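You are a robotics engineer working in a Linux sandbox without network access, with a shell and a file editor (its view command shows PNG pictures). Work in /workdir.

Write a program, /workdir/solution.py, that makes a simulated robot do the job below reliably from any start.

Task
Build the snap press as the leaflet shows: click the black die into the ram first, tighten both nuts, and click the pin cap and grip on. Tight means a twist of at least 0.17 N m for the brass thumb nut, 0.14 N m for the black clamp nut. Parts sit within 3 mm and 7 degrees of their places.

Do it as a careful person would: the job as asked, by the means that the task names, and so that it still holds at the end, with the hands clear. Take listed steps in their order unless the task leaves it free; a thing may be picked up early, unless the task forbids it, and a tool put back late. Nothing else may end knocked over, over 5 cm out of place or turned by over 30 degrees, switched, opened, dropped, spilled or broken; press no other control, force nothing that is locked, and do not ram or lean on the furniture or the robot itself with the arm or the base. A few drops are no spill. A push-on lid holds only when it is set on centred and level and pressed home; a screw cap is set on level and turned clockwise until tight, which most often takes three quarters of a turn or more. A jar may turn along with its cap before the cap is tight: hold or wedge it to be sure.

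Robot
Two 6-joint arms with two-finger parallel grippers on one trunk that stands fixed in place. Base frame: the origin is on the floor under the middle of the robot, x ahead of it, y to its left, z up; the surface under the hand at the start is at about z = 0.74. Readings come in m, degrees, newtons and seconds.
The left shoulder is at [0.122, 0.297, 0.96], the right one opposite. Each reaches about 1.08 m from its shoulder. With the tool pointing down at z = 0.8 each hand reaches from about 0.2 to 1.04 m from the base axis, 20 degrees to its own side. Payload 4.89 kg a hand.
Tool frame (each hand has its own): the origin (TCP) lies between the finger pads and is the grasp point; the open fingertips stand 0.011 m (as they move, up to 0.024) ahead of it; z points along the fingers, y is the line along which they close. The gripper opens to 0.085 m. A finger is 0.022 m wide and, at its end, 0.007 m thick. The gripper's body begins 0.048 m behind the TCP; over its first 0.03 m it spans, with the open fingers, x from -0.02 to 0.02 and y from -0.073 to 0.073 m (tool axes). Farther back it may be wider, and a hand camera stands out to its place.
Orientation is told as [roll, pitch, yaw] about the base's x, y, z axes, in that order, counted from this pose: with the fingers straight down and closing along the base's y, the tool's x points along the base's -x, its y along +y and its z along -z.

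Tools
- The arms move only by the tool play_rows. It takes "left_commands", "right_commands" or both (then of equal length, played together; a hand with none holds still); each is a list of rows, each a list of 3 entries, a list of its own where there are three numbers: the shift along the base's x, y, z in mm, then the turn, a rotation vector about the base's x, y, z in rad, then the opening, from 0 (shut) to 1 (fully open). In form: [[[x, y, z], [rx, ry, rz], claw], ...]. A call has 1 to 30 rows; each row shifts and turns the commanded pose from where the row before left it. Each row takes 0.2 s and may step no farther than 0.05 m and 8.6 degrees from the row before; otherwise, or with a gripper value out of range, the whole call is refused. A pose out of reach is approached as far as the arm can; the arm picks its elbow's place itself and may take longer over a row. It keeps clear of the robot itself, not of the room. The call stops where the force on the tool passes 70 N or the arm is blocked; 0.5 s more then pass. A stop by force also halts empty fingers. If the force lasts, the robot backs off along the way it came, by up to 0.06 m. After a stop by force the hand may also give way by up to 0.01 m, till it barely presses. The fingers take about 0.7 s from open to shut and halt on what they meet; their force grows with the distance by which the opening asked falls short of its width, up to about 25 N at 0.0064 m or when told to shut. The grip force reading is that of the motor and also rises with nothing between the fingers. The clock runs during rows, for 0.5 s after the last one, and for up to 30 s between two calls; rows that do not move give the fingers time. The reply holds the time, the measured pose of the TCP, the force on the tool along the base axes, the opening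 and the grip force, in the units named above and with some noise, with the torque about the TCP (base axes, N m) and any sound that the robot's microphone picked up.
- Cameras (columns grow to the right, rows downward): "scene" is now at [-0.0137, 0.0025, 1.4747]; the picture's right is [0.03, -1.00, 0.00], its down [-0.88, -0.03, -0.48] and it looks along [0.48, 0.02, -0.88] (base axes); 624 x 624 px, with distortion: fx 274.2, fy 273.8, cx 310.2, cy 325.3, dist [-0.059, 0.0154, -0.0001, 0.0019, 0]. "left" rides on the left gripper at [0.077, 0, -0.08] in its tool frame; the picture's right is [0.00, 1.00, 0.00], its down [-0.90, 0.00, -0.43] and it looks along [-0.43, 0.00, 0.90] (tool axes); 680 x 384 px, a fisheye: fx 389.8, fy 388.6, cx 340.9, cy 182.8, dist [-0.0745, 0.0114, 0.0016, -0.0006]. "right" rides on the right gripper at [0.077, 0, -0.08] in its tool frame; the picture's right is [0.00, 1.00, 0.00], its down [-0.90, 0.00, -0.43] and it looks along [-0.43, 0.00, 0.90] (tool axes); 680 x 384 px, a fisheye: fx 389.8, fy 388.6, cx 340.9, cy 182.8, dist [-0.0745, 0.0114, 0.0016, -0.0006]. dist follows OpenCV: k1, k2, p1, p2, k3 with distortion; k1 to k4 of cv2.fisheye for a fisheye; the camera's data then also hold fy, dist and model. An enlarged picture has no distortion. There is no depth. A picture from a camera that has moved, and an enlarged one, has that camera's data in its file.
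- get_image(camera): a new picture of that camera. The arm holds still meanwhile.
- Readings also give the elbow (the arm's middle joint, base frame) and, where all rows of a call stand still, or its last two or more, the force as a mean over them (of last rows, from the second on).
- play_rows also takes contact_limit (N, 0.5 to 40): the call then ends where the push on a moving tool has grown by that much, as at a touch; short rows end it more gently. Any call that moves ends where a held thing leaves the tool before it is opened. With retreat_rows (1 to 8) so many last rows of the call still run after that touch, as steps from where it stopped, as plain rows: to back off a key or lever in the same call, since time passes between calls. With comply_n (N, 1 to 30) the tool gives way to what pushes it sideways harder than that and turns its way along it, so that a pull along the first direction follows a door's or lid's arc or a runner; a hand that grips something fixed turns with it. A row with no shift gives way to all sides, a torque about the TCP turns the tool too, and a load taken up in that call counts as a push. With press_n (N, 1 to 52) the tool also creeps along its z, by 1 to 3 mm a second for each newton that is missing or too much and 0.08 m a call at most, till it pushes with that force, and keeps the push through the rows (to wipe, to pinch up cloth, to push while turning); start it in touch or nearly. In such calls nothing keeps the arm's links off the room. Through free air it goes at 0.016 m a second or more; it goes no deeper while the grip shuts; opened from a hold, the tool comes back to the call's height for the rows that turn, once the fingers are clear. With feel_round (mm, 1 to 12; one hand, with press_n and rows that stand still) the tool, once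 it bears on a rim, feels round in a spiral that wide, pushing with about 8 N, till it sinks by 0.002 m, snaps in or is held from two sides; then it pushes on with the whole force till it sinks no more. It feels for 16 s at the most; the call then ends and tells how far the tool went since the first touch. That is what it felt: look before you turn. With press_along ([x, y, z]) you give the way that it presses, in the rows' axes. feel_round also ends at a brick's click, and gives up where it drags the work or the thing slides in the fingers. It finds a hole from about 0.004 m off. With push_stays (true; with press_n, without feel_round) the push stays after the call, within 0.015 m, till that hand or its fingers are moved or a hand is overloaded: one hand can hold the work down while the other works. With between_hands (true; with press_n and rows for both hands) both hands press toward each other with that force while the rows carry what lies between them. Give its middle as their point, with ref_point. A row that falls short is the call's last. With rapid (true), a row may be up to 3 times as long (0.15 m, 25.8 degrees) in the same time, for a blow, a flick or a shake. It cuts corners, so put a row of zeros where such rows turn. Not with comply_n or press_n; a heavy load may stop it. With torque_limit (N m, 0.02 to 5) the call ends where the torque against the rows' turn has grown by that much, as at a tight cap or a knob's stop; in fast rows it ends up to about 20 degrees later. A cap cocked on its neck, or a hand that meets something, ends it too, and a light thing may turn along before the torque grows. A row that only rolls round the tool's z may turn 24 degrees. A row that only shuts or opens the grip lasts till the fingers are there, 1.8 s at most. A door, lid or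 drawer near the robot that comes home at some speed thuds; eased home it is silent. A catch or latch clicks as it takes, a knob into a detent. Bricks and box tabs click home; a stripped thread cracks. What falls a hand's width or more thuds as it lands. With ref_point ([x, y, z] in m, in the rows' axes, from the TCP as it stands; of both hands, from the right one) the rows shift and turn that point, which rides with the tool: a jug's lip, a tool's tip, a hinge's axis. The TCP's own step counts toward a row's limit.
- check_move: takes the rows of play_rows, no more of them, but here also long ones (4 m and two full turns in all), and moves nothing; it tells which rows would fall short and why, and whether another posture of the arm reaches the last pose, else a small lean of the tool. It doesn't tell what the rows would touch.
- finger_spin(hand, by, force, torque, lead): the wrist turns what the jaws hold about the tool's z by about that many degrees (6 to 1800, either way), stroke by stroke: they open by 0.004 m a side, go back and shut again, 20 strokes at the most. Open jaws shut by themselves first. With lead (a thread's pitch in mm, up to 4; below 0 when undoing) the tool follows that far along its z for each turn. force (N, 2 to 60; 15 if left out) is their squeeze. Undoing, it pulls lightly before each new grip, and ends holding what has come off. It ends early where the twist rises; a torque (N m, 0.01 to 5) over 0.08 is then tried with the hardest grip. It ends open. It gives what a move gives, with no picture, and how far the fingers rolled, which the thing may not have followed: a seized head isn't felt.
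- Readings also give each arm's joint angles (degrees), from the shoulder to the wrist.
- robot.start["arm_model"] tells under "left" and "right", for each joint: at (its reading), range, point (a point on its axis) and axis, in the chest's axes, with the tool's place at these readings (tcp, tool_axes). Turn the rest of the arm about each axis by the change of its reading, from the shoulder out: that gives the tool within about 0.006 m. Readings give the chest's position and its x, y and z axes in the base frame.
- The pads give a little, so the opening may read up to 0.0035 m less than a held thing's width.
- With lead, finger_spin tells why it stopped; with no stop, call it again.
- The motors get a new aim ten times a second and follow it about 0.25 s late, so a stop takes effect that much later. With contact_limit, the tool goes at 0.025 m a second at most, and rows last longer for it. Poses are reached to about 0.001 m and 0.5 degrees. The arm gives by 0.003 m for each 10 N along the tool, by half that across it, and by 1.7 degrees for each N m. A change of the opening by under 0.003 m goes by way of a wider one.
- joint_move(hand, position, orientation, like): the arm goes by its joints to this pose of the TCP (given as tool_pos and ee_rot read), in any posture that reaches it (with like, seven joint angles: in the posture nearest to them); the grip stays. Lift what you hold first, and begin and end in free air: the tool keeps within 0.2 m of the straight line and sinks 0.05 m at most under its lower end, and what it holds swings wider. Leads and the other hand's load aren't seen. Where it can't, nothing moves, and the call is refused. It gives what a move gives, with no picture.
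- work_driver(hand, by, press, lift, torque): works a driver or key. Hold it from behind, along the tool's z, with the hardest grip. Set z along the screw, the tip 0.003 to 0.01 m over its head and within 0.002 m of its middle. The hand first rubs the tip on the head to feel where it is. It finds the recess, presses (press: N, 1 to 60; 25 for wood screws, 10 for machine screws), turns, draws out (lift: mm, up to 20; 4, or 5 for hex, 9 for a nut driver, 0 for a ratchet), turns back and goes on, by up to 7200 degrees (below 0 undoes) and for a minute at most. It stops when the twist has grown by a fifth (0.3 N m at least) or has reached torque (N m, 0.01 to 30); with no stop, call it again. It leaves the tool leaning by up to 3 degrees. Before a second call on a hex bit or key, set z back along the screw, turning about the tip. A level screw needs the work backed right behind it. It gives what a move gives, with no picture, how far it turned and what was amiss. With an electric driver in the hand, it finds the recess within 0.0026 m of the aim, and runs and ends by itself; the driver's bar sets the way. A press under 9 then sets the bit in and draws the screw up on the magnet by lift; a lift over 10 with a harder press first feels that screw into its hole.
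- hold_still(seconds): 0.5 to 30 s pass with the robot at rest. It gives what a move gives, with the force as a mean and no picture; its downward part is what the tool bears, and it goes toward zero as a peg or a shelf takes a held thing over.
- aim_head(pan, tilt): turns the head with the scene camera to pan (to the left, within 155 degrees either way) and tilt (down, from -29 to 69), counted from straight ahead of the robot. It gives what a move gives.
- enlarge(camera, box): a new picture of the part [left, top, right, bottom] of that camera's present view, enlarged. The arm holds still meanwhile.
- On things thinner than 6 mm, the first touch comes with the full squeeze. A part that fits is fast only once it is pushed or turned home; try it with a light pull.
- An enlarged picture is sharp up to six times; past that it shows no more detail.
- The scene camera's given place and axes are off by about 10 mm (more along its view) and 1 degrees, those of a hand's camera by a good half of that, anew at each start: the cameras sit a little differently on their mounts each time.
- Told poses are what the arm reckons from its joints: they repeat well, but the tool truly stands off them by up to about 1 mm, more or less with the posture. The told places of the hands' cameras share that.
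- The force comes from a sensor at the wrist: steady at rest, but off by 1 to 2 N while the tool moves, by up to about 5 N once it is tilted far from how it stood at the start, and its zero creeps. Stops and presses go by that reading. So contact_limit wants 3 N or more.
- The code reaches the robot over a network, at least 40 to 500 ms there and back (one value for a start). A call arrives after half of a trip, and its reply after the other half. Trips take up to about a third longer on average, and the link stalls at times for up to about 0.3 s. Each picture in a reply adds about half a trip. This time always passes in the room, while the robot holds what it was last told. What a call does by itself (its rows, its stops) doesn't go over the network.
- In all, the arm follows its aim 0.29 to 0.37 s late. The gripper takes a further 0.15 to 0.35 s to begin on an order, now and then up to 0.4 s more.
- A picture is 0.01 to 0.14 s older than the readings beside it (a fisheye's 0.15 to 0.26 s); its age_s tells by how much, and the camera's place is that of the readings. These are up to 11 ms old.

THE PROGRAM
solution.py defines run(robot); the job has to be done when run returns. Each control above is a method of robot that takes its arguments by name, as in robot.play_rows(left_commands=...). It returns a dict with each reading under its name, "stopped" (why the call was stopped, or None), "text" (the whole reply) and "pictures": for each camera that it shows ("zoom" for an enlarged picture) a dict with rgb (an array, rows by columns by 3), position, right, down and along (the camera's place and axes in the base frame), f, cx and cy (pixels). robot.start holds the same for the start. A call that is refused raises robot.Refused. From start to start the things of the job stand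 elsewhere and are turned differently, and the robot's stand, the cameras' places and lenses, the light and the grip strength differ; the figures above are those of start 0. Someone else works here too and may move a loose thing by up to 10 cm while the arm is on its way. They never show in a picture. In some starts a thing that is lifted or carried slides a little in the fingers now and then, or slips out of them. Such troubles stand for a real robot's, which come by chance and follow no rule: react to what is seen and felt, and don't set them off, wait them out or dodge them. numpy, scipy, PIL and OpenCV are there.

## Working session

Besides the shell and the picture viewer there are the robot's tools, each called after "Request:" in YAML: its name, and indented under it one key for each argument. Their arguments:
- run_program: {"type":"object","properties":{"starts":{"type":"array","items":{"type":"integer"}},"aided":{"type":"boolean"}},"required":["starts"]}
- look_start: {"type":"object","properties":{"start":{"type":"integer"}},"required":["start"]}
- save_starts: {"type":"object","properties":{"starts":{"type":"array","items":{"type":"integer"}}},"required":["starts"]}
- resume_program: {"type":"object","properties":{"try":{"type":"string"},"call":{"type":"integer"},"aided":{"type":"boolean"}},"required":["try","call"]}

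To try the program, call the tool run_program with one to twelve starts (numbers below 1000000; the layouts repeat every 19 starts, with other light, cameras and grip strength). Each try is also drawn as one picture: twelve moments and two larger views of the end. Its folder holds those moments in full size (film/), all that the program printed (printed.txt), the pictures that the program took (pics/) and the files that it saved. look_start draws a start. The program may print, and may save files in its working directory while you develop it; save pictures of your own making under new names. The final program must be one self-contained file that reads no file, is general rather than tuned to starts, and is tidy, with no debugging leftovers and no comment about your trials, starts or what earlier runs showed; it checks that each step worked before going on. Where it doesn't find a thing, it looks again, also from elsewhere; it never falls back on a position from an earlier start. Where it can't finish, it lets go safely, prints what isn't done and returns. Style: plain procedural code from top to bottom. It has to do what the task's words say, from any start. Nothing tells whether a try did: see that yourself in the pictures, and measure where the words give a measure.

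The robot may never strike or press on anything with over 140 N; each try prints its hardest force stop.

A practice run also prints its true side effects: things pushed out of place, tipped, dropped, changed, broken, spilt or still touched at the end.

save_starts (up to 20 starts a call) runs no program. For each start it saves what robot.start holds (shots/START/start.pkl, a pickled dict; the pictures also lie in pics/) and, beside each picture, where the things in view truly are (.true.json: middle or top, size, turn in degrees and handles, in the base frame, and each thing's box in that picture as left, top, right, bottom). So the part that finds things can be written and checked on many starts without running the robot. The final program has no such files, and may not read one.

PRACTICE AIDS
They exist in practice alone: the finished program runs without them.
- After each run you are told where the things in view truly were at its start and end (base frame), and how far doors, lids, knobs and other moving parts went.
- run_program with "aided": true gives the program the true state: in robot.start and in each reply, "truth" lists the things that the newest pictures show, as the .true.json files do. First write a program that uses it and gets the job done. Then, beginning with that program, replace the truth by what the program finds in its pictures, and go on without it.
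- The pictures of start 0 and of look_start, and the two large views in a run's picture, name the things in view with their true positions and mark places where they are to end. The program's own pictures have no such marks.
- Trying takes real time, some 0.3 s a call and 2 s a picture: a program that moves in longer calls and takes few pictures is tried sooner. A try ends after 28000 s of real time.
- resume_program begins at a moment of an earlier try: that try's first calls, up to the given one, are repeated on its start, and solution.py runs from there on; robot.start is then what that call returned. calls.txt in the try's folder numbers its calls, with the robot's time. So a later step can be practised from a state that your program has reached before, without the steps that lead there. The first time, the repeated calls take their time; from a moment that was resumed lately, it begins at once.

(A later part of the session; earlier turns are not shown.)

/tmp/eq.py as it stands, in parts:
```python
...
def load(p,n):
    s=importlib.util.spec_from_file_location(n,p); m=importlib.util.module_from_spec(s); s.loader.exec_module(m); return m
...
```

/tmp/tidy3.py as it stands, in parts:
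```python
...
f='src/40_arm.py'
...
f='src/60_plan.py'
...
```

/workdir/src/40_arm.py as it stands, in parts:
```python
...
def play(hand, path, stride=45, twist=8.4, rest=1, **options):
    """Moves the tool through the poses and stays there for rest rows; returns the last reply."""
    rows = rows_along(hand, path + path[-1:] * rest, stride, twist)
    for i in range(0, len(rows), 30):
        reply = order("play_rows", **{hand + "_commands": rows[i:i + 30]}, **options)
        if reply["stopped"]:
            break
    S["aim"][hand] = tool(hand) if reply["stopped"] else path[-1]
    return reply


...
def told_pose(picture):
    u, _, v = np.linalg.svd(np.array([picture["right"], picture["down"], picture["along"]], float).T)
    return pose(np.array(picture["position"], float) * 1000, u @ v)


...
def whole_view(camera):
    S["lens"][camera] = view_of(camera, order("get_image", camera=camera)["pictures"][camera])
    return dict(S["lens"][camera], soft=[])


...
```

View /tmp/seeks054.png

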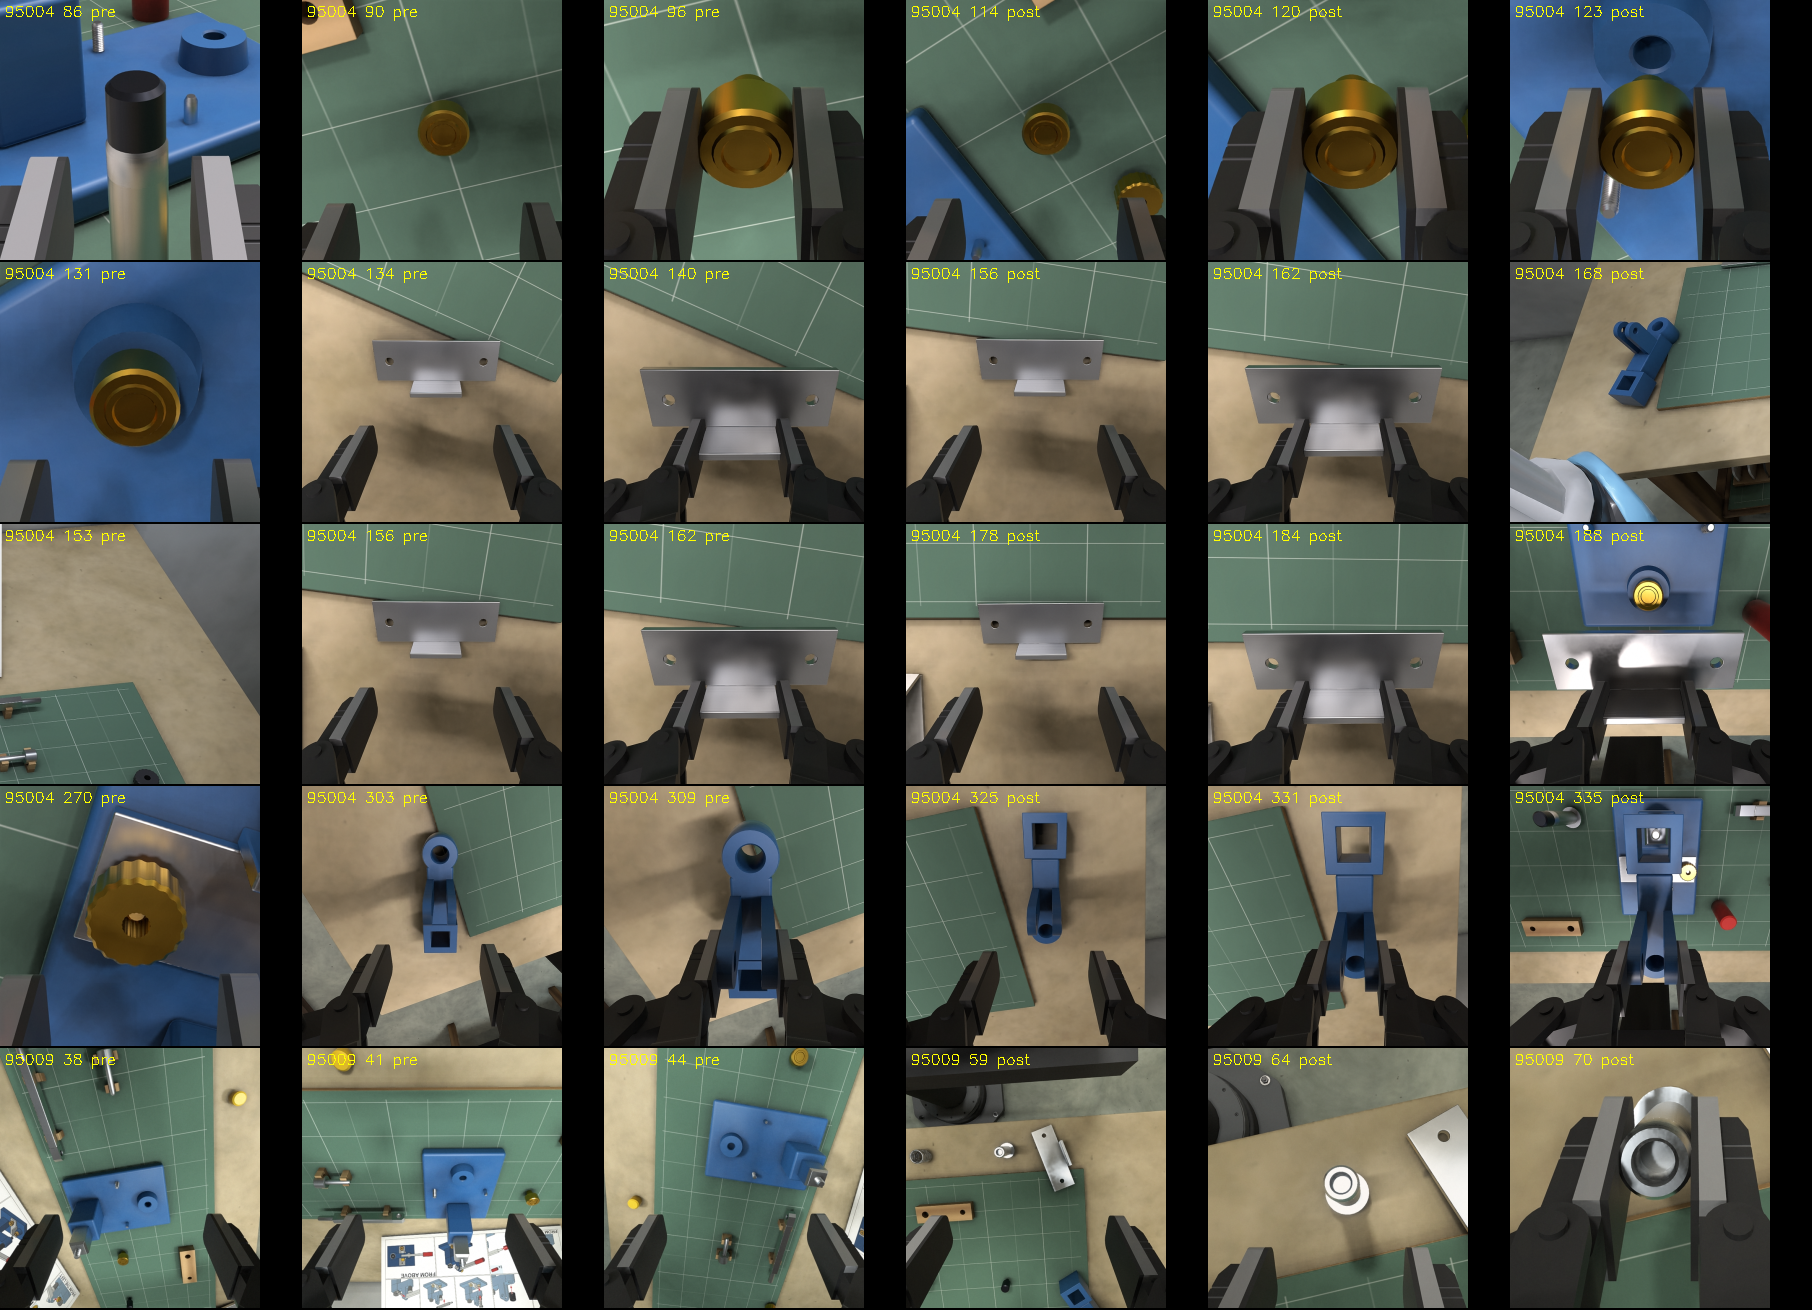

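```bash
cd /workdir; cat runs/054_start95004/pics/011_zoom.json | head -c 700; echo; python3 - <<'E'
import glob,cv2,numpy as np,os,json
tiles=[]
for d in sorted(glob.glob('runs/054_*')):
    L=[l.split() for l in open(d+'/calls.txt')]
    pc=[int(l[0]) for l in L if l[3] in('enlarge','get_image')]
    files=sorted(f for f in glob.glob(d+'/pics/*.png') if not os.path.basename(f).startswith('000'))
    P=[np.array(json.load(open(f[:-4]+'.json'))['position'])*1000 for f in files]
    for i in range(len(pc)-1):
        between=[l[3] for l in L[pc[i]:pc[i+1]-1]]
        # a failed lift: approach, descend, shut, lift, let go, open, back off, then a picture from the same hover
        if P[i][2]<1200 and np.linalg.norm(P[i]-P[i+1])<12 and between.count('play_rows')>=4 and len(between)<=10:
            print(d,pc[i],pc[i+1],len(between),P[i].round())
            row=[]
            for j in (i,i+1,min(i+2,len(pc)-1)):
                im=cv2.imread(files[j]); s=min(150/im.shape[1],150/im.shape[0]); im=cv2.resize(im,None,fx=s,fy=s,interpolation=cv2.INTER_AREA)
                t=np.zeros((152,152 if j<i+2 else 166,3),np.uint8); t[:im.shape[0],:im.shape[1]]=im
                cv2.putText(t,f"{d[-5:]} {pc[j]}",(4,14),0,0.45,(0,255,255),1); row.append(t)
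            tiles.append(np.hstack(row))
print(len(tiles))
if tiles:
    while len(tiles)%4: tiles.append(np.zeros_like(tiles[0]))
    cv2.imwrite('/tmp/regrasp054.png',np.vstack([np.hstack(tiles[i:i+4]) for i in range(0,len(tiles),4)]))
E
```

```text
{"position": [-0.0004, -0.0105, 1.49], "right": [-0.1213, -0.9926, 0.0], "down": [-0.7649, 0.0934, -0.6373], "along": [0.6326, -0.0773, -0.7706], "f": 1324.2, "cx": 1025.9, "cy": 42.6, "age_s": 0.03}
runs/054_start95000 495 502 6 [ 507. -334.  950.]
runs/054_start95000 505 512 6 [ 509. -334.  949.]
runs/054_start95003 114 121 6 [381. -99. 909.]
runs/054_start95004 336 347 10 [ 650.  -49. 1056.]
4
```

View /tmp/regrasp054.png

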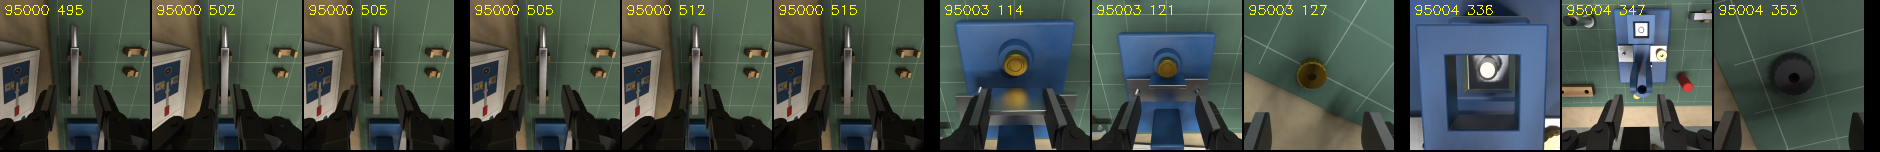

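```bash
cd /workdir; sed -n 488,526p runs/054_start95000/calls.txt; sed -n 696,770p solution.py; grep -n '"lever"' solution.py | head -20; sed -n 236,326p solution.py; python3 - <<'E'
import glob,cv2,numpy as np,os,json
d='runs/054_start95000'
L=[l.split() for l in open(d+'/calls.txt')]
pc=[int(l[0]) for l in L if l[3] in('enlarge','get_image')]
files=sorted(f for f in glob.glob(d+'/pics/*.png') if not os.path.basename(f).startswith('000'))
m=dict(zip(pc,files)); ks=[k for k in pc if k>=495][:6]; row=[]
for k in ks:
    im=cv2.imread(m[k]); print(k,m[k],im.shape,json.load(open(m[k][:-4]+'.json'))['position']); s=min(600/im.shape[1],600/im.shape[0]); im=cv2.resize(im,None,fx=s,fy=s,interpolation=cv2.INTER_AREA)
    t=np.zeros((602,602,3),np.uint8); t[:im.shape[0],:im.shape[1]]=im; cv2.putText(t,str(k),(4,20),0,0.7,(0,255,255),1); row.append(t)
cv2.imwrite('/tmp/lever054.png',np.vstack([np.hstack(row[:3]),np.hstack(row[3:])]))
E
```

```text
488 1057.3 s enlarge
489 1065.8 s check_move
490 1072.5 s play_rows
491 1075.1 s play_rows
492 1075.4 s check_move
493 1082.2 s play_rows
494 1085.6 s play_rows
495 1085.8 s enlarge
496 1086.1 s check_move
497 1087.5 s play_rows
498 1089.5 s play_rows
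499 1092.0 s play_rows
500 1093.8 s play_rows
501 1095.3 s play_rows
502 1095.5 s enlarge
503 1100.9 s check_move
504 1102.7 s play_rows
505 1102.9 s enlarge
506 1103.3 s check_move
507 1104.7 s play_rows
508 1106.7 s play_rows
509 1109.4 s play_rows
510 1111.2 s play_rows
511 1112.8 s play_rows
512 1113.0 s enlarge
513 1119.0 s check_move
514 1120.8 s play_rows
515 1121.0 s enlarge
516 1121.4 s check_move
517 1122.8 s play_rows
518 1124.7 s play_rows
519 1126.3 s play_rows
520 1128.5 s play_rows
521 1128.7 s enlarge
522 1129.7 s check_move
523 1136.0 s play_rows
524 1136.2 s enlarge
525 1136.9 s enlarge
526 1137.3 s check_move
# ---------------------------------------------------------------- moving

def order(name, **arguments):
    """Calls one of the robot's controls, and keeps its readings and what was last heard of a latch."""
    reply = getattr(S["robot"], name)(**arguments)
    if "left_tool_pos" in reply:
        S["reading"] = reply
    for sound in re.findall("snap|pop", str(reply.get("heard"))):
        S["clicked"] = sound == "snap"
    return reply


def tool(hand):
    roll_pitch_yaw = Rotation.from_euler("xyz", S["reading"][hand + "_ee_rot"], degrees=True)
    return pose(np.array(S["reading"][hand + "_tool_pos"]) * 1000, roll_pitch_yaw.as_matrix() @ DOWN)


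def opening_of(hand):
    return S["reading"][hand + "_opening"] * 1000


def force_on(hand):
    return np.array(S["reading"].get(hand + "_mean force", S["reading"][hand + "_ft_force"]), float)


def rows_along(hand, path, stride=np.inf, twist=np.inf):
    """The rows that lead the tool through the poses, by steps of at most stride mm and twist degrees."""
    rows, last = [], S["aim"][hand]
    for T in path:
        shift, spin = T[:3, 3].round(1) - last[:3, 3].round(1), rotvec(T[:3, :3] @ last[:3, :3].T)
        n = int(max(np.linalg.norm(shift) / stride, np.degrees(np.linalg.norm(spin)) / twist)) + 1
        steps = np.diff(np.outer(np.arange(n + 1) / n, shift).round(1), axis=0).round(1)
        rows += [[step.tolist(), (spin / n).tolist(), S["claw"][hand] / 85] for step in steps]
        last = T
    return rows


def play(hand, path, stride=45, twist=8.4, rest=1, **options):
    """Moves the tool through the poses and stays there for rest rows; returns the last reply."""
    rows = rows_along(hand, path + path[-1:] * rest, stride, twist)
    for i in range(0, len(rows), 30):
        reply = order("play_rows", **{hand + "_commands": rows[i:i + 30]}, **options)
        if reply["stopped"]:
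            break
    S["aim"][hand] = tool(hand) if reply["stopped"] else path[-1]
    return reply


def set_claw(hand, opening):
    S["claw"][hand] = float(np.clip(opening, 0, 85))
    return play(hand, [S["aim"][hand]], rest=0)


def shift_by(hand, by, stride=15, **options):
    return play(hand, [shifted(S["aim"][hand], by)], stride, **options)


def move_both(by):
    """Shifts both tools at once, each by its own step, and lets them come to rest."""
    goals = {hand: shifted(S["aim"][hand], by[hand]) for hand in HANDS}
    reply = order("play_rows", **{hand + "_commands": rows_along(hand, [goals[hand]] * 3) for hand in HANDS})
    S["aim"] = {hand: tool(hand) for hand in HANDS} if reply["stopped"] else goals


def settle(hand, goal, way):
    """Brings the held part to where the tool pose goal puts it, coming to it along the way that it is to go on."""
    name, H = S["held"][hand]
    for _ in range(3):
        play(hand, [shifted(goal, -3 * way), shifted(goal, -1.5 * way), goal], stride=10, twist=3, rest=2)
        S["aim"][hand] = tool(hand)
        if np.linalg.norm(np.cross(box_of(name, tool(hand) @ H) - box_of(name, goal @ H), way), axis=1).max() < 0.5:
            break


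def between(hand, A, B, long_way, bowed):
290:    "lever": part(join(BAR, lathe([(5, 123), (5, 153), (4, 155), (0, 155)], pose(axes=swing(Z, X)), 20),
302:CRADLED = {"lever": pose([70, -110, 22], turn(Z, -90)), "pin": pose([-30, -176, 18], swing(Z, -Y))}
305:EITHER_WAY_UP = {"spring": pose([0, 0, 27.4], turn(X, 180)), "lever": pose(axes=turn(X, 180))}
318:    "lever": ("head", pose([38, 0, 85], turn(Z, 180)), X, 24, CHEEKS),
321:    "grip": ("lever", pose([125, 0, 0], swing(Z, X)), -X, 30, ([125, 0, 0], 32)),
1418:        g, s = np.nonzero((down < 0.1) & ((abs(askew) < 0.4) | (name == "lever")))
1877:    yaws = (0, 1.5, -1.5, 3, -3, 4.5, -4.5) if on == "lever" else (0,)  # The lever has side play between the cheeks.
2214:        view = close_view("right", np.vstack([box_of("lever", lever, 5), apply(head, cheeks)]))
2218:        lever = fit([view], "lever", lever, [1.5, 0.2, 1.5, 0.2, 1.5, 0.2], reaches, screens_for(view, "lever"))
2219:        if support(view, PARTS["lever"]["shape"], lever, screens_for(view, "lever"), 0.6).mean() < 0.3:
2221:        S["held"]["left"] = "lever", inv(tool("left")) @ lever
2222:        seat, across_it = shifted(seat_of("lever")[0], -3.6 * Z), head[:3, 1]
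2249:    S["busy"] = install("lever", probe_in, lambda: seat_stations("lever", ["left"], leaning(X, 20), room))
2253:    S["at"]["lever"], S["busy"] = S["at"]["head"] @ HINGED, "right"


def cradle(x, y, gap, bed, top):
    return join(box(x - gap - 4.2, x + gap + 4.2, y - 5, y + 5, 0, bed),
                box(x + gap, x + gap + 4.2, y - 5, y + 5, bed, top),
                box(x - gap - 4.2, x - gap, y - 5, y + 5, bed, top))


# The press's own axes: from the middle of the frame's foot, x towards the column, y to the left, z up.
UPRIGHT = pose(axes=turn(X, 90))
CHEEK = [[38 + 13 * np.cos(a), 81 + 13 * np.sin(a)] for a in np.linspace(0, np.pi, 13)] + [[25, 35], [51, 35]]
RAM = [(0, 0), (12.1, 0), (13, 0.9), (13, 10), (8, 10), (8, 70.6), (7, 72)]
COLUMN = (11, 11, 74), (11, 11, 75), (11, 11, 105), (9, 9, 109), (0, 0, 109)
SOCKET = (11.5, 11.5, 0), (20, 20, 0), (20, 20, 35), (11.5, 11.5, 35), (11.5, 11.5, 0)
FRAME = join(soft_box(-85, 85, -60, 60, 0, 15, 3), soft_box(30, 70, -20, 20, 15, 75, 3),
             lathe([(17, 15), (18, 15), (16, 30), (6.4, 30), (5.4, 29), (5.4, 16), (0, 16)], pose([-50, 0, 0])),
             lathe([(2.95, 14), (2.95, 26), (2, 28), (0, 28)], pose([-7, 42, 0]), 16),
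             lathe([(2.95, 14), (2.95, 30), (2, 32), (0, 32)], pose([-7, -42, 0]), 16),
             loft([square(*s) for s in COLUMN], pose([50, 0, 0])),
             lathe([(4, 108), (4, 120), (3, 121), (0, 121)], pose([50, 0, 0]), 16))
BAR = prism([[-11, -3.8], [-6.8, -8], [124, -8], [124, 8], [-6.8, 8], [-11, 3.8]], -6, 6, UPRIGHT)
# The ends tell which way round the lever lies, so its long edges are thinned out.
BAR = only(BAR, (abs(BAR["point"][:, 0] - 60) > 56) | (BAR["point"][:, 0] % 4.8 < 1.6))
BOARD = box(-170, 110, -430, 430, -9, 0)
FITTINGS = join(box(-125, -95, 134, 230, 0, 14), mouth(4.6, [-110, 214.6, 14], Z), mouth(5.8, [-110, 149.4, 14], Z),
                cradle(-30, -185, 4.6, 14, 19), cradle(-30, -222, 10.6, 8, 19),
                cradle(70, -135, 6.7, 14, 21), cradle(70, -215, 6.7, 14, 21))
GRID = ruling([-155.1, -105.1, -55.1, -5.1, 45.0, 95.5],
              [-401.3, -350.6, -300.1, -250.1, -200.9, -150.5, -100.2, -49.9, -0.7,
               49.5, 99.7, 150.1, 198.9, 249.4, 299.8, 350.4, 399.7])
PARTS = {
    "frame": part(FRAME, "blue", 3000, [0, 0, 15], []),
    "black die": turned_part([(0, 0), (2.8, 0), (3.7, 1), (3.7, 9), (7.5, 9), (7.5, 23.5), (6, 25), (0, 25)],
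                             "black", 25, 15.5, [(15, 9, 23.5)]),
    "ram": turned_part(RAM + [(5, 72), (4, 71), (4, 62), (0, 62)], "steel", 135, 29, [(26, 1, 10), (16, 10, 70)]),
    "ram with die": turned_part(RAM + [(7.5, 72), (7.5, 86.5), (6, 88), (0, 88)],
                                "steel", 160, 37, [(26, 1, 10), (16, 10, 70)]),
    "brass die": turned_part([(0, 0), (4.1, 0), (5.1, 1), (5.1, 12), (11, 12), (11, 23), (10, 24), (0, 24)],
                             "brass", 45, 15.9, [(22, 12, 23)], mouth(7.5, [0, 0, 24], Z), mouth(5.5, [0, 0, 24], Z)),
    "edge guide": part(join(box(-19, 19, -55, 55, 0, 4.7), box(-23.6, -19, -22, 22, 0, 28),
                            *[mouth(3.6, [0, y, z], up) for y in (-42, 42) for z, up in ((4.7, Z), (0, -Z))]),
                       "steel", 190, [-4.8, 0, 5], [(44, patch(-23.3, -19.3, 6, 28), np.eye(3))]),
    "thumb nut": turned_part([(3.35, 0), (7.5, 0), (7.5, 6), (11.85, 6), (11.85, 16), (10.85, 17), (3.35, 17),
                              (3.35, 0)], "brass", 45, 10.1, [(24, 6, 16)]),
    "head": part(join(lathe([(8.4, 0), (17, 0), (17, 35), (9.4, 35), (8.4, 34), (8.4, 0)]),
                      soft_box(9, 83, -13.6, 13.6, 0, 35, 2), loft([square(*s) for s in SOCKET], pose([100, 0, 0])),
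                      prism(CHEEK, 6.6, 13.6, UPRIGHT), prism(CHEEK, -13.6, -6.6, UPRIGHT),
                      *[mouth(5.3, [38, side * y, 81], side * way)
                        for side in (-1, 1) for y, way in ((13.6, Y), (6.6, -Y))]),
                 "blue", 450, [51, 0, 23], [(27.2, patch(26, 50, 50, 90), np.eye(3))]),
    "clamp nut": turned_part([(4.4, 0), (12, 0), (12, 5), (15.8, 5), (15.8, 16), (14.8, 17), (4.4, 17), (4.4, 0)],
                             "black", 20, 9.5, [(32, 5, 16)]),
    "spring": turned_part([(9.5, 0.6), (11.7, 0.6), (11.7, 26.8), (9.5, 26.8), (9.5, 0.6)],
                          "steel", 15, 13.7, [(23.4, 1, 26)]),
    "lever": part(join(BAR, lathe([(5, 123), (5, 153), (4, 155), (0, 155)], pose(axes=swing(Z, X)), 20),
                       mouth(5.2, [0, 6, 0], Y), mouth(5.2, [0, -6, 0], -Y)),
                  "steel", 220, [65, 0, 0],
                  [(12, patch(30, 122, -8, 8), np.eye(3)), (16, patch(30, 122, -6, 6), turn(X, 90))]),
    "pin": turned_part([(0, 0), (2.3, 0), (4, 3), (4, 38), (10, 38), (10, 53), (9, 54), (0, 54)],
                       "steel", 55, 38.6, [(20, 38, 53), (8, 3, 38)]),
    "cap": turned_part([(0, 11), (4.2, 11), (4.2, 1), (5.2, 0), (10, 0), (10, 15), (8, 17), (0, 17)],
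                       "brass", 6, 8.8, [(20, 0, 15)]),
    "grip": turned_part([(0, 30), (5.2, 30), (5.2, 1), (6.2, 0), (12, 0), (12, 58), (10, 60), (0, 60)],
                        "red", 30, 31, [(24, 0, 58)]),
}
COILS = coils(PARTS["spring"]["shape"])
CRADLED = {"lever": pose([70, -110, 22], turn(Z, -90)), "pin": pose([-30, -176, 18], swing(Z, -Y))}
CLAMPED = pose([-49.3, 0, 73.3], turn(Y, -1))  # The head hangs a little on its column.
HINGED = pose([38, 0, 81], turn(Z, 180) @ turn(Y, 1.4))
EITHER_WAY_UP = {"spring": pose([0, 0, 27.4], turn(X, 180)), "lever": pose(axes=turn(X, 180))}
CHEEKS = [38, 0, 72], 26
# For each part: what it sits on and, in that thing's axes, its pose there, the way in, how many mm before its seat it
# enters, and the middle and half the size of the region to look at.
SEATS = {
    "black die": ("ram", pose([0, 0, 63]), -Z, 9, ([0, 0, 42], 36)),
    "brass die": ("frame", pose([-50, 0, 18]), -Z, 12, ([-50, 0, 25], 22)),
    "edge guide": ("frame", pose([-7, 0, 15]), -Z, 17, ([-25, 0, 15], 62)),
    "thumb nut": ("frame", pose([-7, -42, 21]), -Z, 11, ([-7, -42, 20], 24)),
    "head": ("frame", pose([-50, 0, 75]), -Z, 46, ([50, 0, 85], 40)),
    "clamp nut": ("frame", pose([50, 0, 110]), -Z, 11, ([50, 0, 115], 14)),
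    "spring": ("head", pose([0, 0, 34.5]), -Z, 1, ([6, 0, 35], 26)),
    "ram with die": ("head", pose([0, 0, 72.7], turn(X, 180)), -Z, 78, ([12, 0, 40], 34)),
    "lever": ("head", pose([38, 0, 85], turn(Z, 180)), X, 24, CHEEKS),
    "pin": ("head", pose([38, 24.2, 81], swing(Z, -Y)), Y, 38, CHEEKS),
    "cap": ("head", pose([38, 14.2, 81], swing(Z, Y)), -Y, 11, CHEEKS),
    "grip": ("lever", pose([125, 0, 0], swing(Z, X)), -X, 30, ([125, 0, 0], 32)),
}
LEAFLET = prism([[0, 0], [193, 0], [97, 265]], -210, 210, UPRIGHT)
STAND = box(100, 148, -450, 450, TABLE, 815)  # The front edge of the robot's own stand.


495 runs/054_start95000/pics/546_zoom.png (680, 680, 3) [0.5068, -0.3336, 0.9496]
502 runs/054_start95000/pics/553_zoom.png (680, 680, 3) [0.5087, -0.3338, 0.9496]
505 runs/054_start95000/pics/556_zoom.png (680, 680, 3) [0.5095, -0.3339, 0.9494]
512 runs/054_start95000/pics/563_zoom.png (680, 680, 3) [0.5082, -0.3331, 0.95]
515 runs/054_start95000/pics/566_zoom.png (680, 680, 3) [0.5082, -0.3331, 0.9499]
521 runs/054_start95000/pics/573_zoom.png (680, 680, 3) [0.5095, -0.3338, 0.9252]
```

View /tmp/lever054.png

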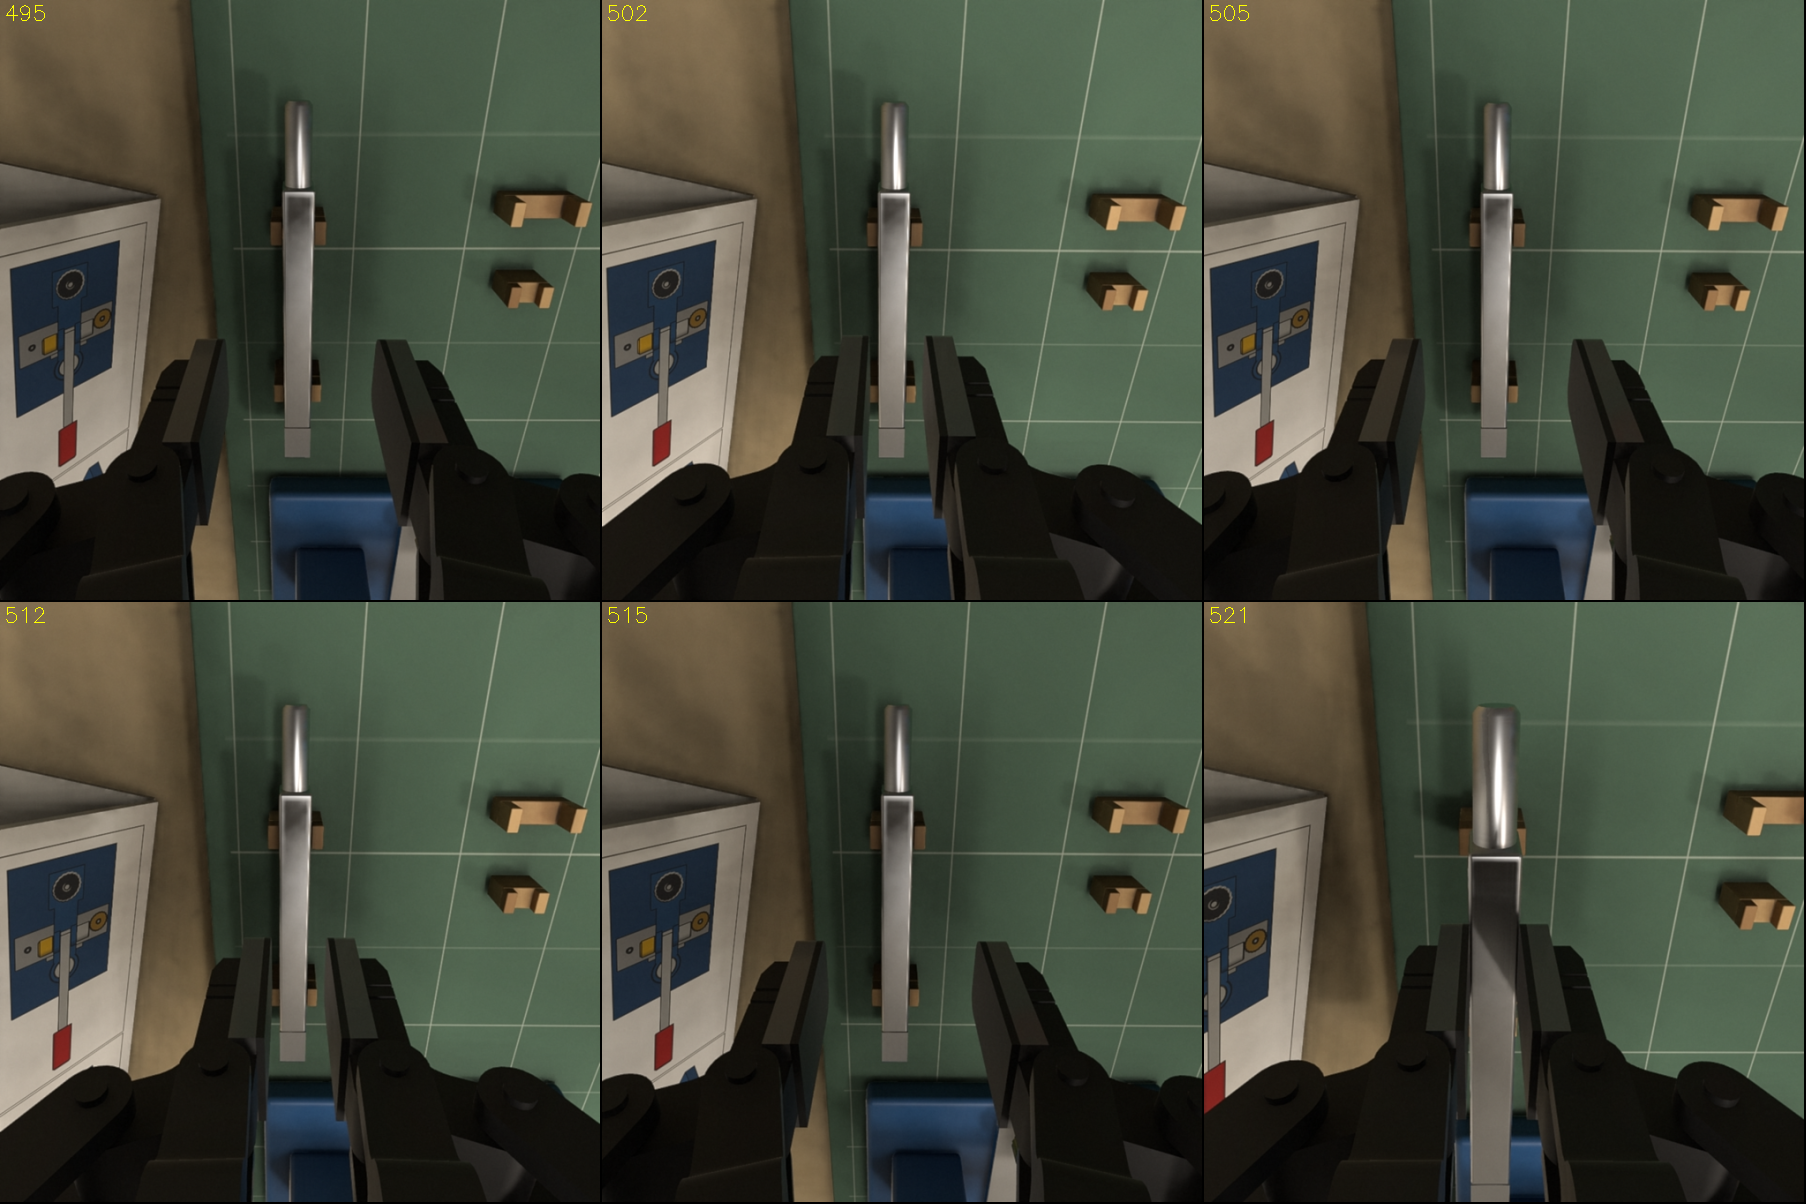

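```bash
cd /workdir; cp solution.py /tmp/final_054_b.py; cat > solution.py <<'E'
def run(robot):
    s = robot.start
    print({k: v for k, v in s.items() if k.startswith(("left", "right", "stopped", "heard", "clock"))})
    print(s["text"][:1500])
    for c in ("left", "right"):
        robot.get_image(camera=c)
    print([t for t in robot.get_image(camera="scene").get("truth", []) if "lever" in str(t)[:60]])
E
sed -n 607,694p /tmp/final_054.py; sed -n 1363,1446p /tmp/final_054.py; sed -n 2230,2256p /tmp/final_054.py
```

```text
def tip(opening):
    """How far the fingertips stand ahead of the TCP."""
    return np.sqrt(57.15 ** 2 - (opening / 2 - 5.1) ** 2) - 32.6


def gripper(opening):
    """Boxes (low, high corners) round the half of the gripper with y > 0; the first one is the pad."""
    g, t = opening / 2, tip(opening)
    return np.array([[[-11, g, t - 37.5], [11, g + 7, t]],
                     [[-9.5, g, t - 34], [9.5, g + 14, t - 6]],
                     [[-14, g, t - 42], [14, g + 17, t - 33]],
                     [[-17, g, t - 56], [17, min(g + 39, 77), t - 41]],
                     [[-20, min(g, 12), -50], [20, min(g + 48, 77), t - 55]],
                     [[-20, 0, -96], [20, min(g + 58, 75), -48]],
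                     [[-38, 0, -150], [38, 38, -100]],
                     [[-57, 0, -122], [-28, 18, -80]],
                     [[38, 0, -130], [64, 10, -108]],
                     [[60, 0, -118], [101, 22, -81]]])


def finger_mesh(hand, T):
    """Triangles round the fingers with the tool at T, to tell what they hide."""
    boxes = gripper(max(opening_of(hand), S["width"][hand]) + 0.4)[:6]
    sides = [box(low[0], high[0], *sorted(side * np.array([low[1], high[1]])), low[2], high[2])
             for low, high in boxes for side in (1, -1)]
    return apply(T, join(*sides)["tri"])


def corners(low, high):
    return np.stack([np.where([i & 1, i & 2, i & 4], high, low) for i in range(8)], -2).reshape(-1, 3)


def box_gap(points, low, high):
    """The least distance from any of the points to any of the boxes."""
    if not len(points):
        return 99.0
    gap = np.maximum(np.maximum(low[:, None] - points, points - high[:, None]), 0)
    return np.sqrt(np.einsum("bpi,bpi->bp", gap, gap).min())


def floor(points, rim=1):
    """The height of the board, or of the table beside it, under the points."""
    local = apply(inv(S["press"]), points)
    return S["press"][2, 3] - 9.0 * ((abs(local[..., 0] + 30) > 140 + rim) | (abs(local[..., 1]) > 430 + rim))


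def headroom(T, opening, count):
    """How far the gripper's first count boxes, or all but its pads, are above the floor, for poses (..., 4, 4)."""
    boxes = gripper(opening)[:count] if count else gripper(opening)[1:]
    points = corners(boxes[:, 0], boxes[:, 1])
    points = np.vstack([points, points * [1, -1, 1]]) @ np.swapaxes(T[..., :3, :3], -1, -2) + T[..., None, :3, 3]
    return (points[..., 2] - floor(points)).min(-1)


def arm_cloud(hand, T, opening):
    """Points on the gripper and the wrist with the tool at T, and on what the hand holds."""
    ticks = [[np.linspace(a, b, int((b - a) / 12) + 2) for a, b in zip(low, high)] for low, high in gripper(opening)]
    half = np.vstack([np.stack(np.meshgrid(*axes), -1).reshape(-1, 3) for axes in ticks])
    balls = posture(hand, T)[2][:, None] + 55 * unit(np.random.default_rng(0).normal(size=(80, 3)))
    load = [apply(T @ H, PARTS[name]["cloud"]) for name, H in filter(None, [S["held"][hand]])]
    return np.vstack([apply(T, half), apply(T, half * [1, -1, 1]), balls.reshape(-1, 3)] + load)


def obstacles(*but, hand=None):
    """Points on all that stands on the table, but for the named parts, and on a hand (by default the busy one)."""
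    clouds = [apply(S["press"], S["fixed"]), S["stand"]] + [apply(T, S["paper"]) for T in S["leaflets"]]
    clouds += [arm_cloud(h, tool(h), opening_of(h)) for h in filter(None, [hand or S["busy"]])]
    return np.vstack(clouds + [apply(T, PARTS[name]["cloud"]) for name, T in S["at"].items() if name not in but])


def clearance(hand, T, opening, cloud, load=None):
    """The least gap between the cloud and the gripper, the wrist and a load (a part's name, its pose in the tool)."""
    local = apply(inv(T), cloud)
    local = local[(np.abs(local - [20, 0, -55]) < [115, 110, 130]).all(1)]
    local[:, 1] = np.abs(local[:, 1])
    boxes = gripper(opening)
    gap = box_gap(local, boxes[:, 0], boxes[:, 1])
    balls = posture(hand, T)[2]
    tall = cloud[cloud[:, 2] > balls[:, 2].min() - 95][::3]
    gap = min(gap, box_gap(tall, balls, balls) - 62 if len(tall) else 99, balls[:, 2].min() - S["press"][2, 3] - 62)
    if load:
        shape, P = PARTS[load[0]], T @ load[1]
        lowest = apply(P, corners(shape["low"], shape["high"]))[:, 2].min() - S["press"][2, 3]
        gap = min(gap, lowest, box_gap(apply(inv(P), cloud), shape["low"][None], shape["high"][None]))
    return gap

# ---------------------------------------------------------------- choosing grasps

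def pad_places(spots, centre, grams, reach):
    """(cost, x, z) for places of the TCP at which the pads bear on some of the spots; all is in the tool's axes."""
    low, high, places = spots.min(0), spots.max(0), []
    step = max(3, (high[0] - low[0]) / 9)
    sideways = int(((high[0] - low[0]) / 2 + 7) / step)
    for x in (low[0] + high[0]) / 2 + step * np.arange(-sideways, sideways + 1):
        for z in np.arange(low[2] + 4, high[2] + 11, max(1.5, (high[2] - low[2]) / 12)) - reach:
            on = spots[(abs(spots[:, 0] - x) < 10.5) & (abs(spots[:, 2] - z - reach + 18.5) < 17.5)]
            if len(on) > 6:
                mid = on.mean(0)
                spread = np.sqrt(((on - mid) ** 2).sum(1).mean())
                strain = grams * np.linalg.norm((centre - mid)[::2]) / (spread + 1) / 1000
                depth = z + reach - mid[2]
                cost = 0.6 * max(4.5 - spread, 0) + strain + ((mid[0] - x) / 9) ** 2
                places.append((cost + 0.5 * max(5.5 - depth, 0) + 0.02 * depth, x, z))
    return places


def grasps(name):
    """The ways to hold a part: tool poses in the part's axes, the part's widths there, and how poor each hold is."""
    if name not in S["grasps"]:
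        info, found = PARTS[name], []
        for (width, points, axes), lean in ((hold, lean) for hold in info["holds"] for lean in range(0, 360, 15)):
            endwise = info["spins"] and axes[2, 2] < 0.5
            if endwise and lean:
                continue
            R, spots, boxes = axes @ turn(Y, lean), points @ turn(Y, lean), gripper(width + 2.4)
            cloud, y = info["cloud"] @ R, spots[:, 1].min()
            for cost, x, z in pad_places(spots, info["centre"] @ R, info["grams"], tip(width)):
                local = cloud - [x, y, z]
                local[:, 1] = abs(local[:, 1])
                gap = lambda boxes: box_gap(local, boxes[:, 0], boxes[:, 1])
                if cost < 4 and gap(boxes[:2]) > 0.8 and gap(boxes[2:]) > 3:
                    flips = (0,) if info["spins"] and not endwise else (0, 180)
                    found += [(pose(R @ [x, y, z], R @ turn(Z, flip)), width, cost + endwise) for flip in flips]
        S["grasps"][name] = [np.array(column) for column in zip(*found)]
    return S["grasps"][name]


def station(name, T, cloud, hands=HANDS, way=None, suits=None, extra=0.0):
    """What each hand and grasp costs with the part at T: lying loose, or in its seat, which it enters along way (mm).

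    suits(tool poses, grasps) adds a cost of its own. The gaps to the cloud are looked into later, for the best only.
    """
    G, widths, _ = grasps(name)
    spins = np.array([T])
    if PARTS[name]["spins"]:
        T = T @ pose(axes=turn(Z, heading(T[2, :2]) * (abs(T[2, 2]) < 0.9999)))
        spins = np.array([T @ pose(axes=turn(Z, a)) for a in range(0, 360, 15)])
    down, askew = (np.einsum("sj,gj->gs", spins[:, 2, :3], G[:, :3, i]) for i in (2, 1))
    if way is None:
        g, s = np.nonzero((down < -0.45) & (abs(askew) < 0.24))
    else:
        g, s = np.nonzero((down < 0.1) & ((abs(askew) < 0.4) | (name == "lever")))
    W = spins[s] @ G[g]
    base = (np.degrees(np.arccos(np.clip(-down[g, s], -1, 1))) / 42) ** 2 + 3 * abs(askew[g, s]) + extra
    for width in np.unique(widths):
        same = widths[g] == width
        room = np.minimum(headroom(W[same], width, 2), headroom(W[same], width + 9, None) - 2)
        base[same] += np.where(room < 1.2, np.inf, 0.3 * np.maximum(3 - room, 0))
    base = base + (suits(W, G[g]) if suits else 0)
    g, s, W, base = (a[np.isfinite(base)] for a in (g, s, W, base))
    cost = np.full((2, len(G), len(spins)), np.inf, np.float32)
    for hand in hands:
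        spare, last, balls = posture(hand, W)
        lifted, wrist_height = W + pose(60 * Z) - np.eye(4), balls[..., 2].min(-1) - S["press"][2, 3]
        spare = np.min([spare, posture(hand, lifted)[0], (wrist_height - 70) / 2], axis=0)
        over = np.maximum(-SIDE[hand] * W[:, 1, 3], -SIDE[hand] * balls[:, 1, 1])
        strained = np.maximum(25 - spare, 0) * 0.04 + np.maximum(10 - spare, 0) * 0.2
        strained = strained + (last / 150) ** 2 * 0.5 + np.maximum(over - 120, 0) / 70
        cost[HANDS.index(hand), g, s] = base + np.where((spare < 2) | (over > 330), np.inf, strained)
    aside = apply(inv(S["press"]), middle(name, T))[1]
    cramped = 2.0 * (aside > -190)  # The right hand needs room beside the left one when that holds the lever.
    return dict(spins=spins, cost=cost, best=cost.min(2), cloud=cloud, way=way, sure={},
                across=np.where([[aside < 85], [aside > -85]], np.inf, [[0], [cramped]]))


def backed(W, by):
    """The tool pose W, drawn back along the fingers."""
    return shifted(W, -by * W[:3, 2])


        raise RuntimeError("the lever's hole does not come in line with the cheeks")


def pin_stations():
    """The pin's seat for the right hand."""
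    return seat_stations("pin", ["right"], leaning(Y, 40))


def cap_stations(pin_tool):
    """The cap's seat for the left hand, with room to spare beside the right one, which is at pin_tool."""
    beside = arm_cloud("right", shifted(pin_tool, 5 * S["press"][:3, 1]), 45)
    return seat_stations("cap", ["left"], leaning(-Y, 40), [beside])


def hinge_lever():
    """The left hand holds the lever while the right one pushes the pin through, and stays to back it for the cap."""
    W = bring("pin", pin_stations, pick=False)[1]
    bring("cap", lambda: cap_stations(W), pick=False)
    room = [arm_cloud("right", shifted(W, -back * S["press"][:3, 1]), 45) for back in (0, 50)]
    S["busy"] = install("lever", probe_in, lambda: seat_stations("lever", ["left"], leaning(X, 20), room))
    line_up_eye()
    install("pin", lambda *place: slide_in(*place, 7), pin_stations)
    withdraw("left")
    S["at"]["lever"], S["busy"] = S["at"]["head"] @ HINGED, "right"


def back_pin():
```

Request:
resume_program:
  try: "054_start95000"
  call: 499
  aided: true

```text
start 95000: the program ran to its end; ended at 1093 s after 3 calls; force stops 0; side effects: sp lever is still touched; picture: runs/055_start95000/film.png
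truly, at the start (base frame, m): brass die middle [0.364, 0.365, 0.761], turned -71.0 degrees; edge guide middle [0.243, 0.252, 0.76], turned 70.0 degrees; press head middle [0.45, 0.092, 0.796], turned -89.0 degrees; return spring middle [0.412, 0.3, 0.763], turned -34.0 degrees; ram middle [0.375, 0.215, 0.785], turned -57.0 degrees; press lever middle [0.507, -0.232, 0.771], turned 0.0 degrees; pivot pin middle [0.407, -0.253, 0.767], turned -102.0 degrees; brass thumb nut middle [0.222, -0.019, 0.749], turned -101.0 degrees; black clamp nut middle [0.274, -0.227, 0.757], turned 47.0 degrees; black die middle [0.447, 0.361, 0.761], turned -169.0 degrees; lever grip middle [0.428, -0.386, 0.779], turned 120.0 degrees; pin cap middle [0.288, -0.036, 0.757], turned 54.0 degrees; snap press leaflet middle [0.707, -0.088, 0.873], turned -102.0 degrees; press frame middle [0.437, -0.05, 0.809], turned -90.0 degrees; snap press kit board middle [0.407, -0.05, 0.755], turned -90.0 degrees
truly, at the end (base frame, m): brass die middle [0.388, -0.05, 0.779], turned -115.0 degrees; edge guide middle [0.428, -0.05, 0.779], turned -90.0 degrees; press head middle [0.438, -0.05, 0.87], turned -90.0 degrees; return spring middle [0.388, -0.05, 0.871], turned -23.0 degrees; ram middle [0.388, -0.049, 0.859], turned -146.0 degrees; press lever middle [0.508, -0.232, 0.771], turned 0.0 degrees; pivot pin middle [0.309, -0.346, 0.757], turned -180.0 degrees; brass thumb nut middle [0.431, -0.092, 0.778], turned -134.0 degrees; black clamp nut middle [0.488, -0.05, 0.868], turned -28.0 degrees; black die middle [0.388, -0.049, 0.82], turned -52.0 degrees; lever grip middle [0.428, -0.386, 0.779], turned 120.0 degrees; press frame middle [0.438, -0.05, 0.809], turned -90.0 degrees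; snap press kit board middle [0.407, -0.05, 0.755], turned -90.0 degrees; snap press leaflet middle [0.707, -0.088, 0.873], turned -102.0 degrees
{'stopped': None, 'clock': 1092.0, 'left_tool_pos': [0.5075, -0.2564, 0.8012], 'left_ee_rot': [0.0, -0.1, 90.2], 'left_ft_force': [0.4, 0.9, 5.2], 'left_mean force': [0.17, 1.09, 3.51], 'left_torque': [0.01, 0.18, -0.05], 'left_opening': 0.0, 'left_grip_force': 21.1, 'left_joint angles': [47.0, 54.2, 0.0, 60.7, 114.9, 90.1, 137.3], 'left_elbow': [0.2903, 0.1628, 1.2089], 'right_tool_pos': [0.4795, -0.69, 1.0894], 'right_ee_rot': [0.0, 0.3, 0.3], 'right_ft_force': [-0.8, -0.7, 0.8], 'right_mean force': [-0.24, -0.17, 0.53], 'right_torque': [0.12, -0.14, -0.05], 'right_opening': 0.0321, 'right_grip_force': 0.0, 'right_joint angles': [-48.2, -0.9, 0.0, 98.7, 97.6, 90.3, -48.5], 'right_elbow': [0.061, -0.4101, 1.385], "left joints allow a turn about the tool's z of": [310.0, -30.0]}
clock: 1092.0
left_tool_pos: [0.5075, -0.2564, 0.8012]
left_ee_rot: [0.0, -0.1, 90.2]
left_ft_force: [0.4, 0.9, 5.2]
left_mean force: [0.17, 1.09, 3.51]
left_torque: [0.01, 0.18, -0.05]
left_opening: 0.0
left_grip_force: 21.1
left_joint angles: [47.0, 54.2, 0.0, 60.7, 114.9, 90.1, 137.3]
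left_elbow: [0.2903, 0.1628, 1.2089]
right_tool_pos: [0.4795, -0.69, 1.0894]
right_ee_rot: [0.0, 0.3, 0.3]
right_ft_force: [-0.8, -0.7, 0.8]
right_mean force: [-0.24, -0.17, 0.53]
right_torque: [0.12, -0.14, -0.05]
right_opening: 0.0321
right_grip_force: 0.0
right_joint angles: [-48.2, -0.9, 0.0, 98.7, 97.6, 90.3, -48.5]
right_elbow: [0.061, -0.4101, 1.385]
left joints allow a turn about the tool's z of: [310.0, -30.0]
chest position: [-0.0, -0.0, 0.9599]
chest axes: [[1.0, 0.0, 0.0001], [0.0, 1.0, 0.0], [-0.0001, 0.0, 1.0]]
head pan, tilt: [-5.1, 59.1]
[{'name': 'press lever', 'centre': [0.508, -0.232, 0.771], 'size': [0.012, 0.016, 0.166], 'yaw': 0.0, 'tilt': 90, 'foot_top_z': [0.763, 0.779]}, {'name': 'lever grip', 'centre': [0.428, -0.386, 0.779], 'size': [0.024, 0.024, 0.06], 'yaw': 120.0, 'tilt': 0, 'foot_top_z': [0.749, 0.809]}]
```

```bash
cd /workdir; cp solution.py /tmp/probe.py; cp /tmp/final_054.py solution.py; wc -l solution.py; ls -dt runs/* | head -2
```

```text
2353 solution.py
runs/055_start95000
runs/054_start95004
```

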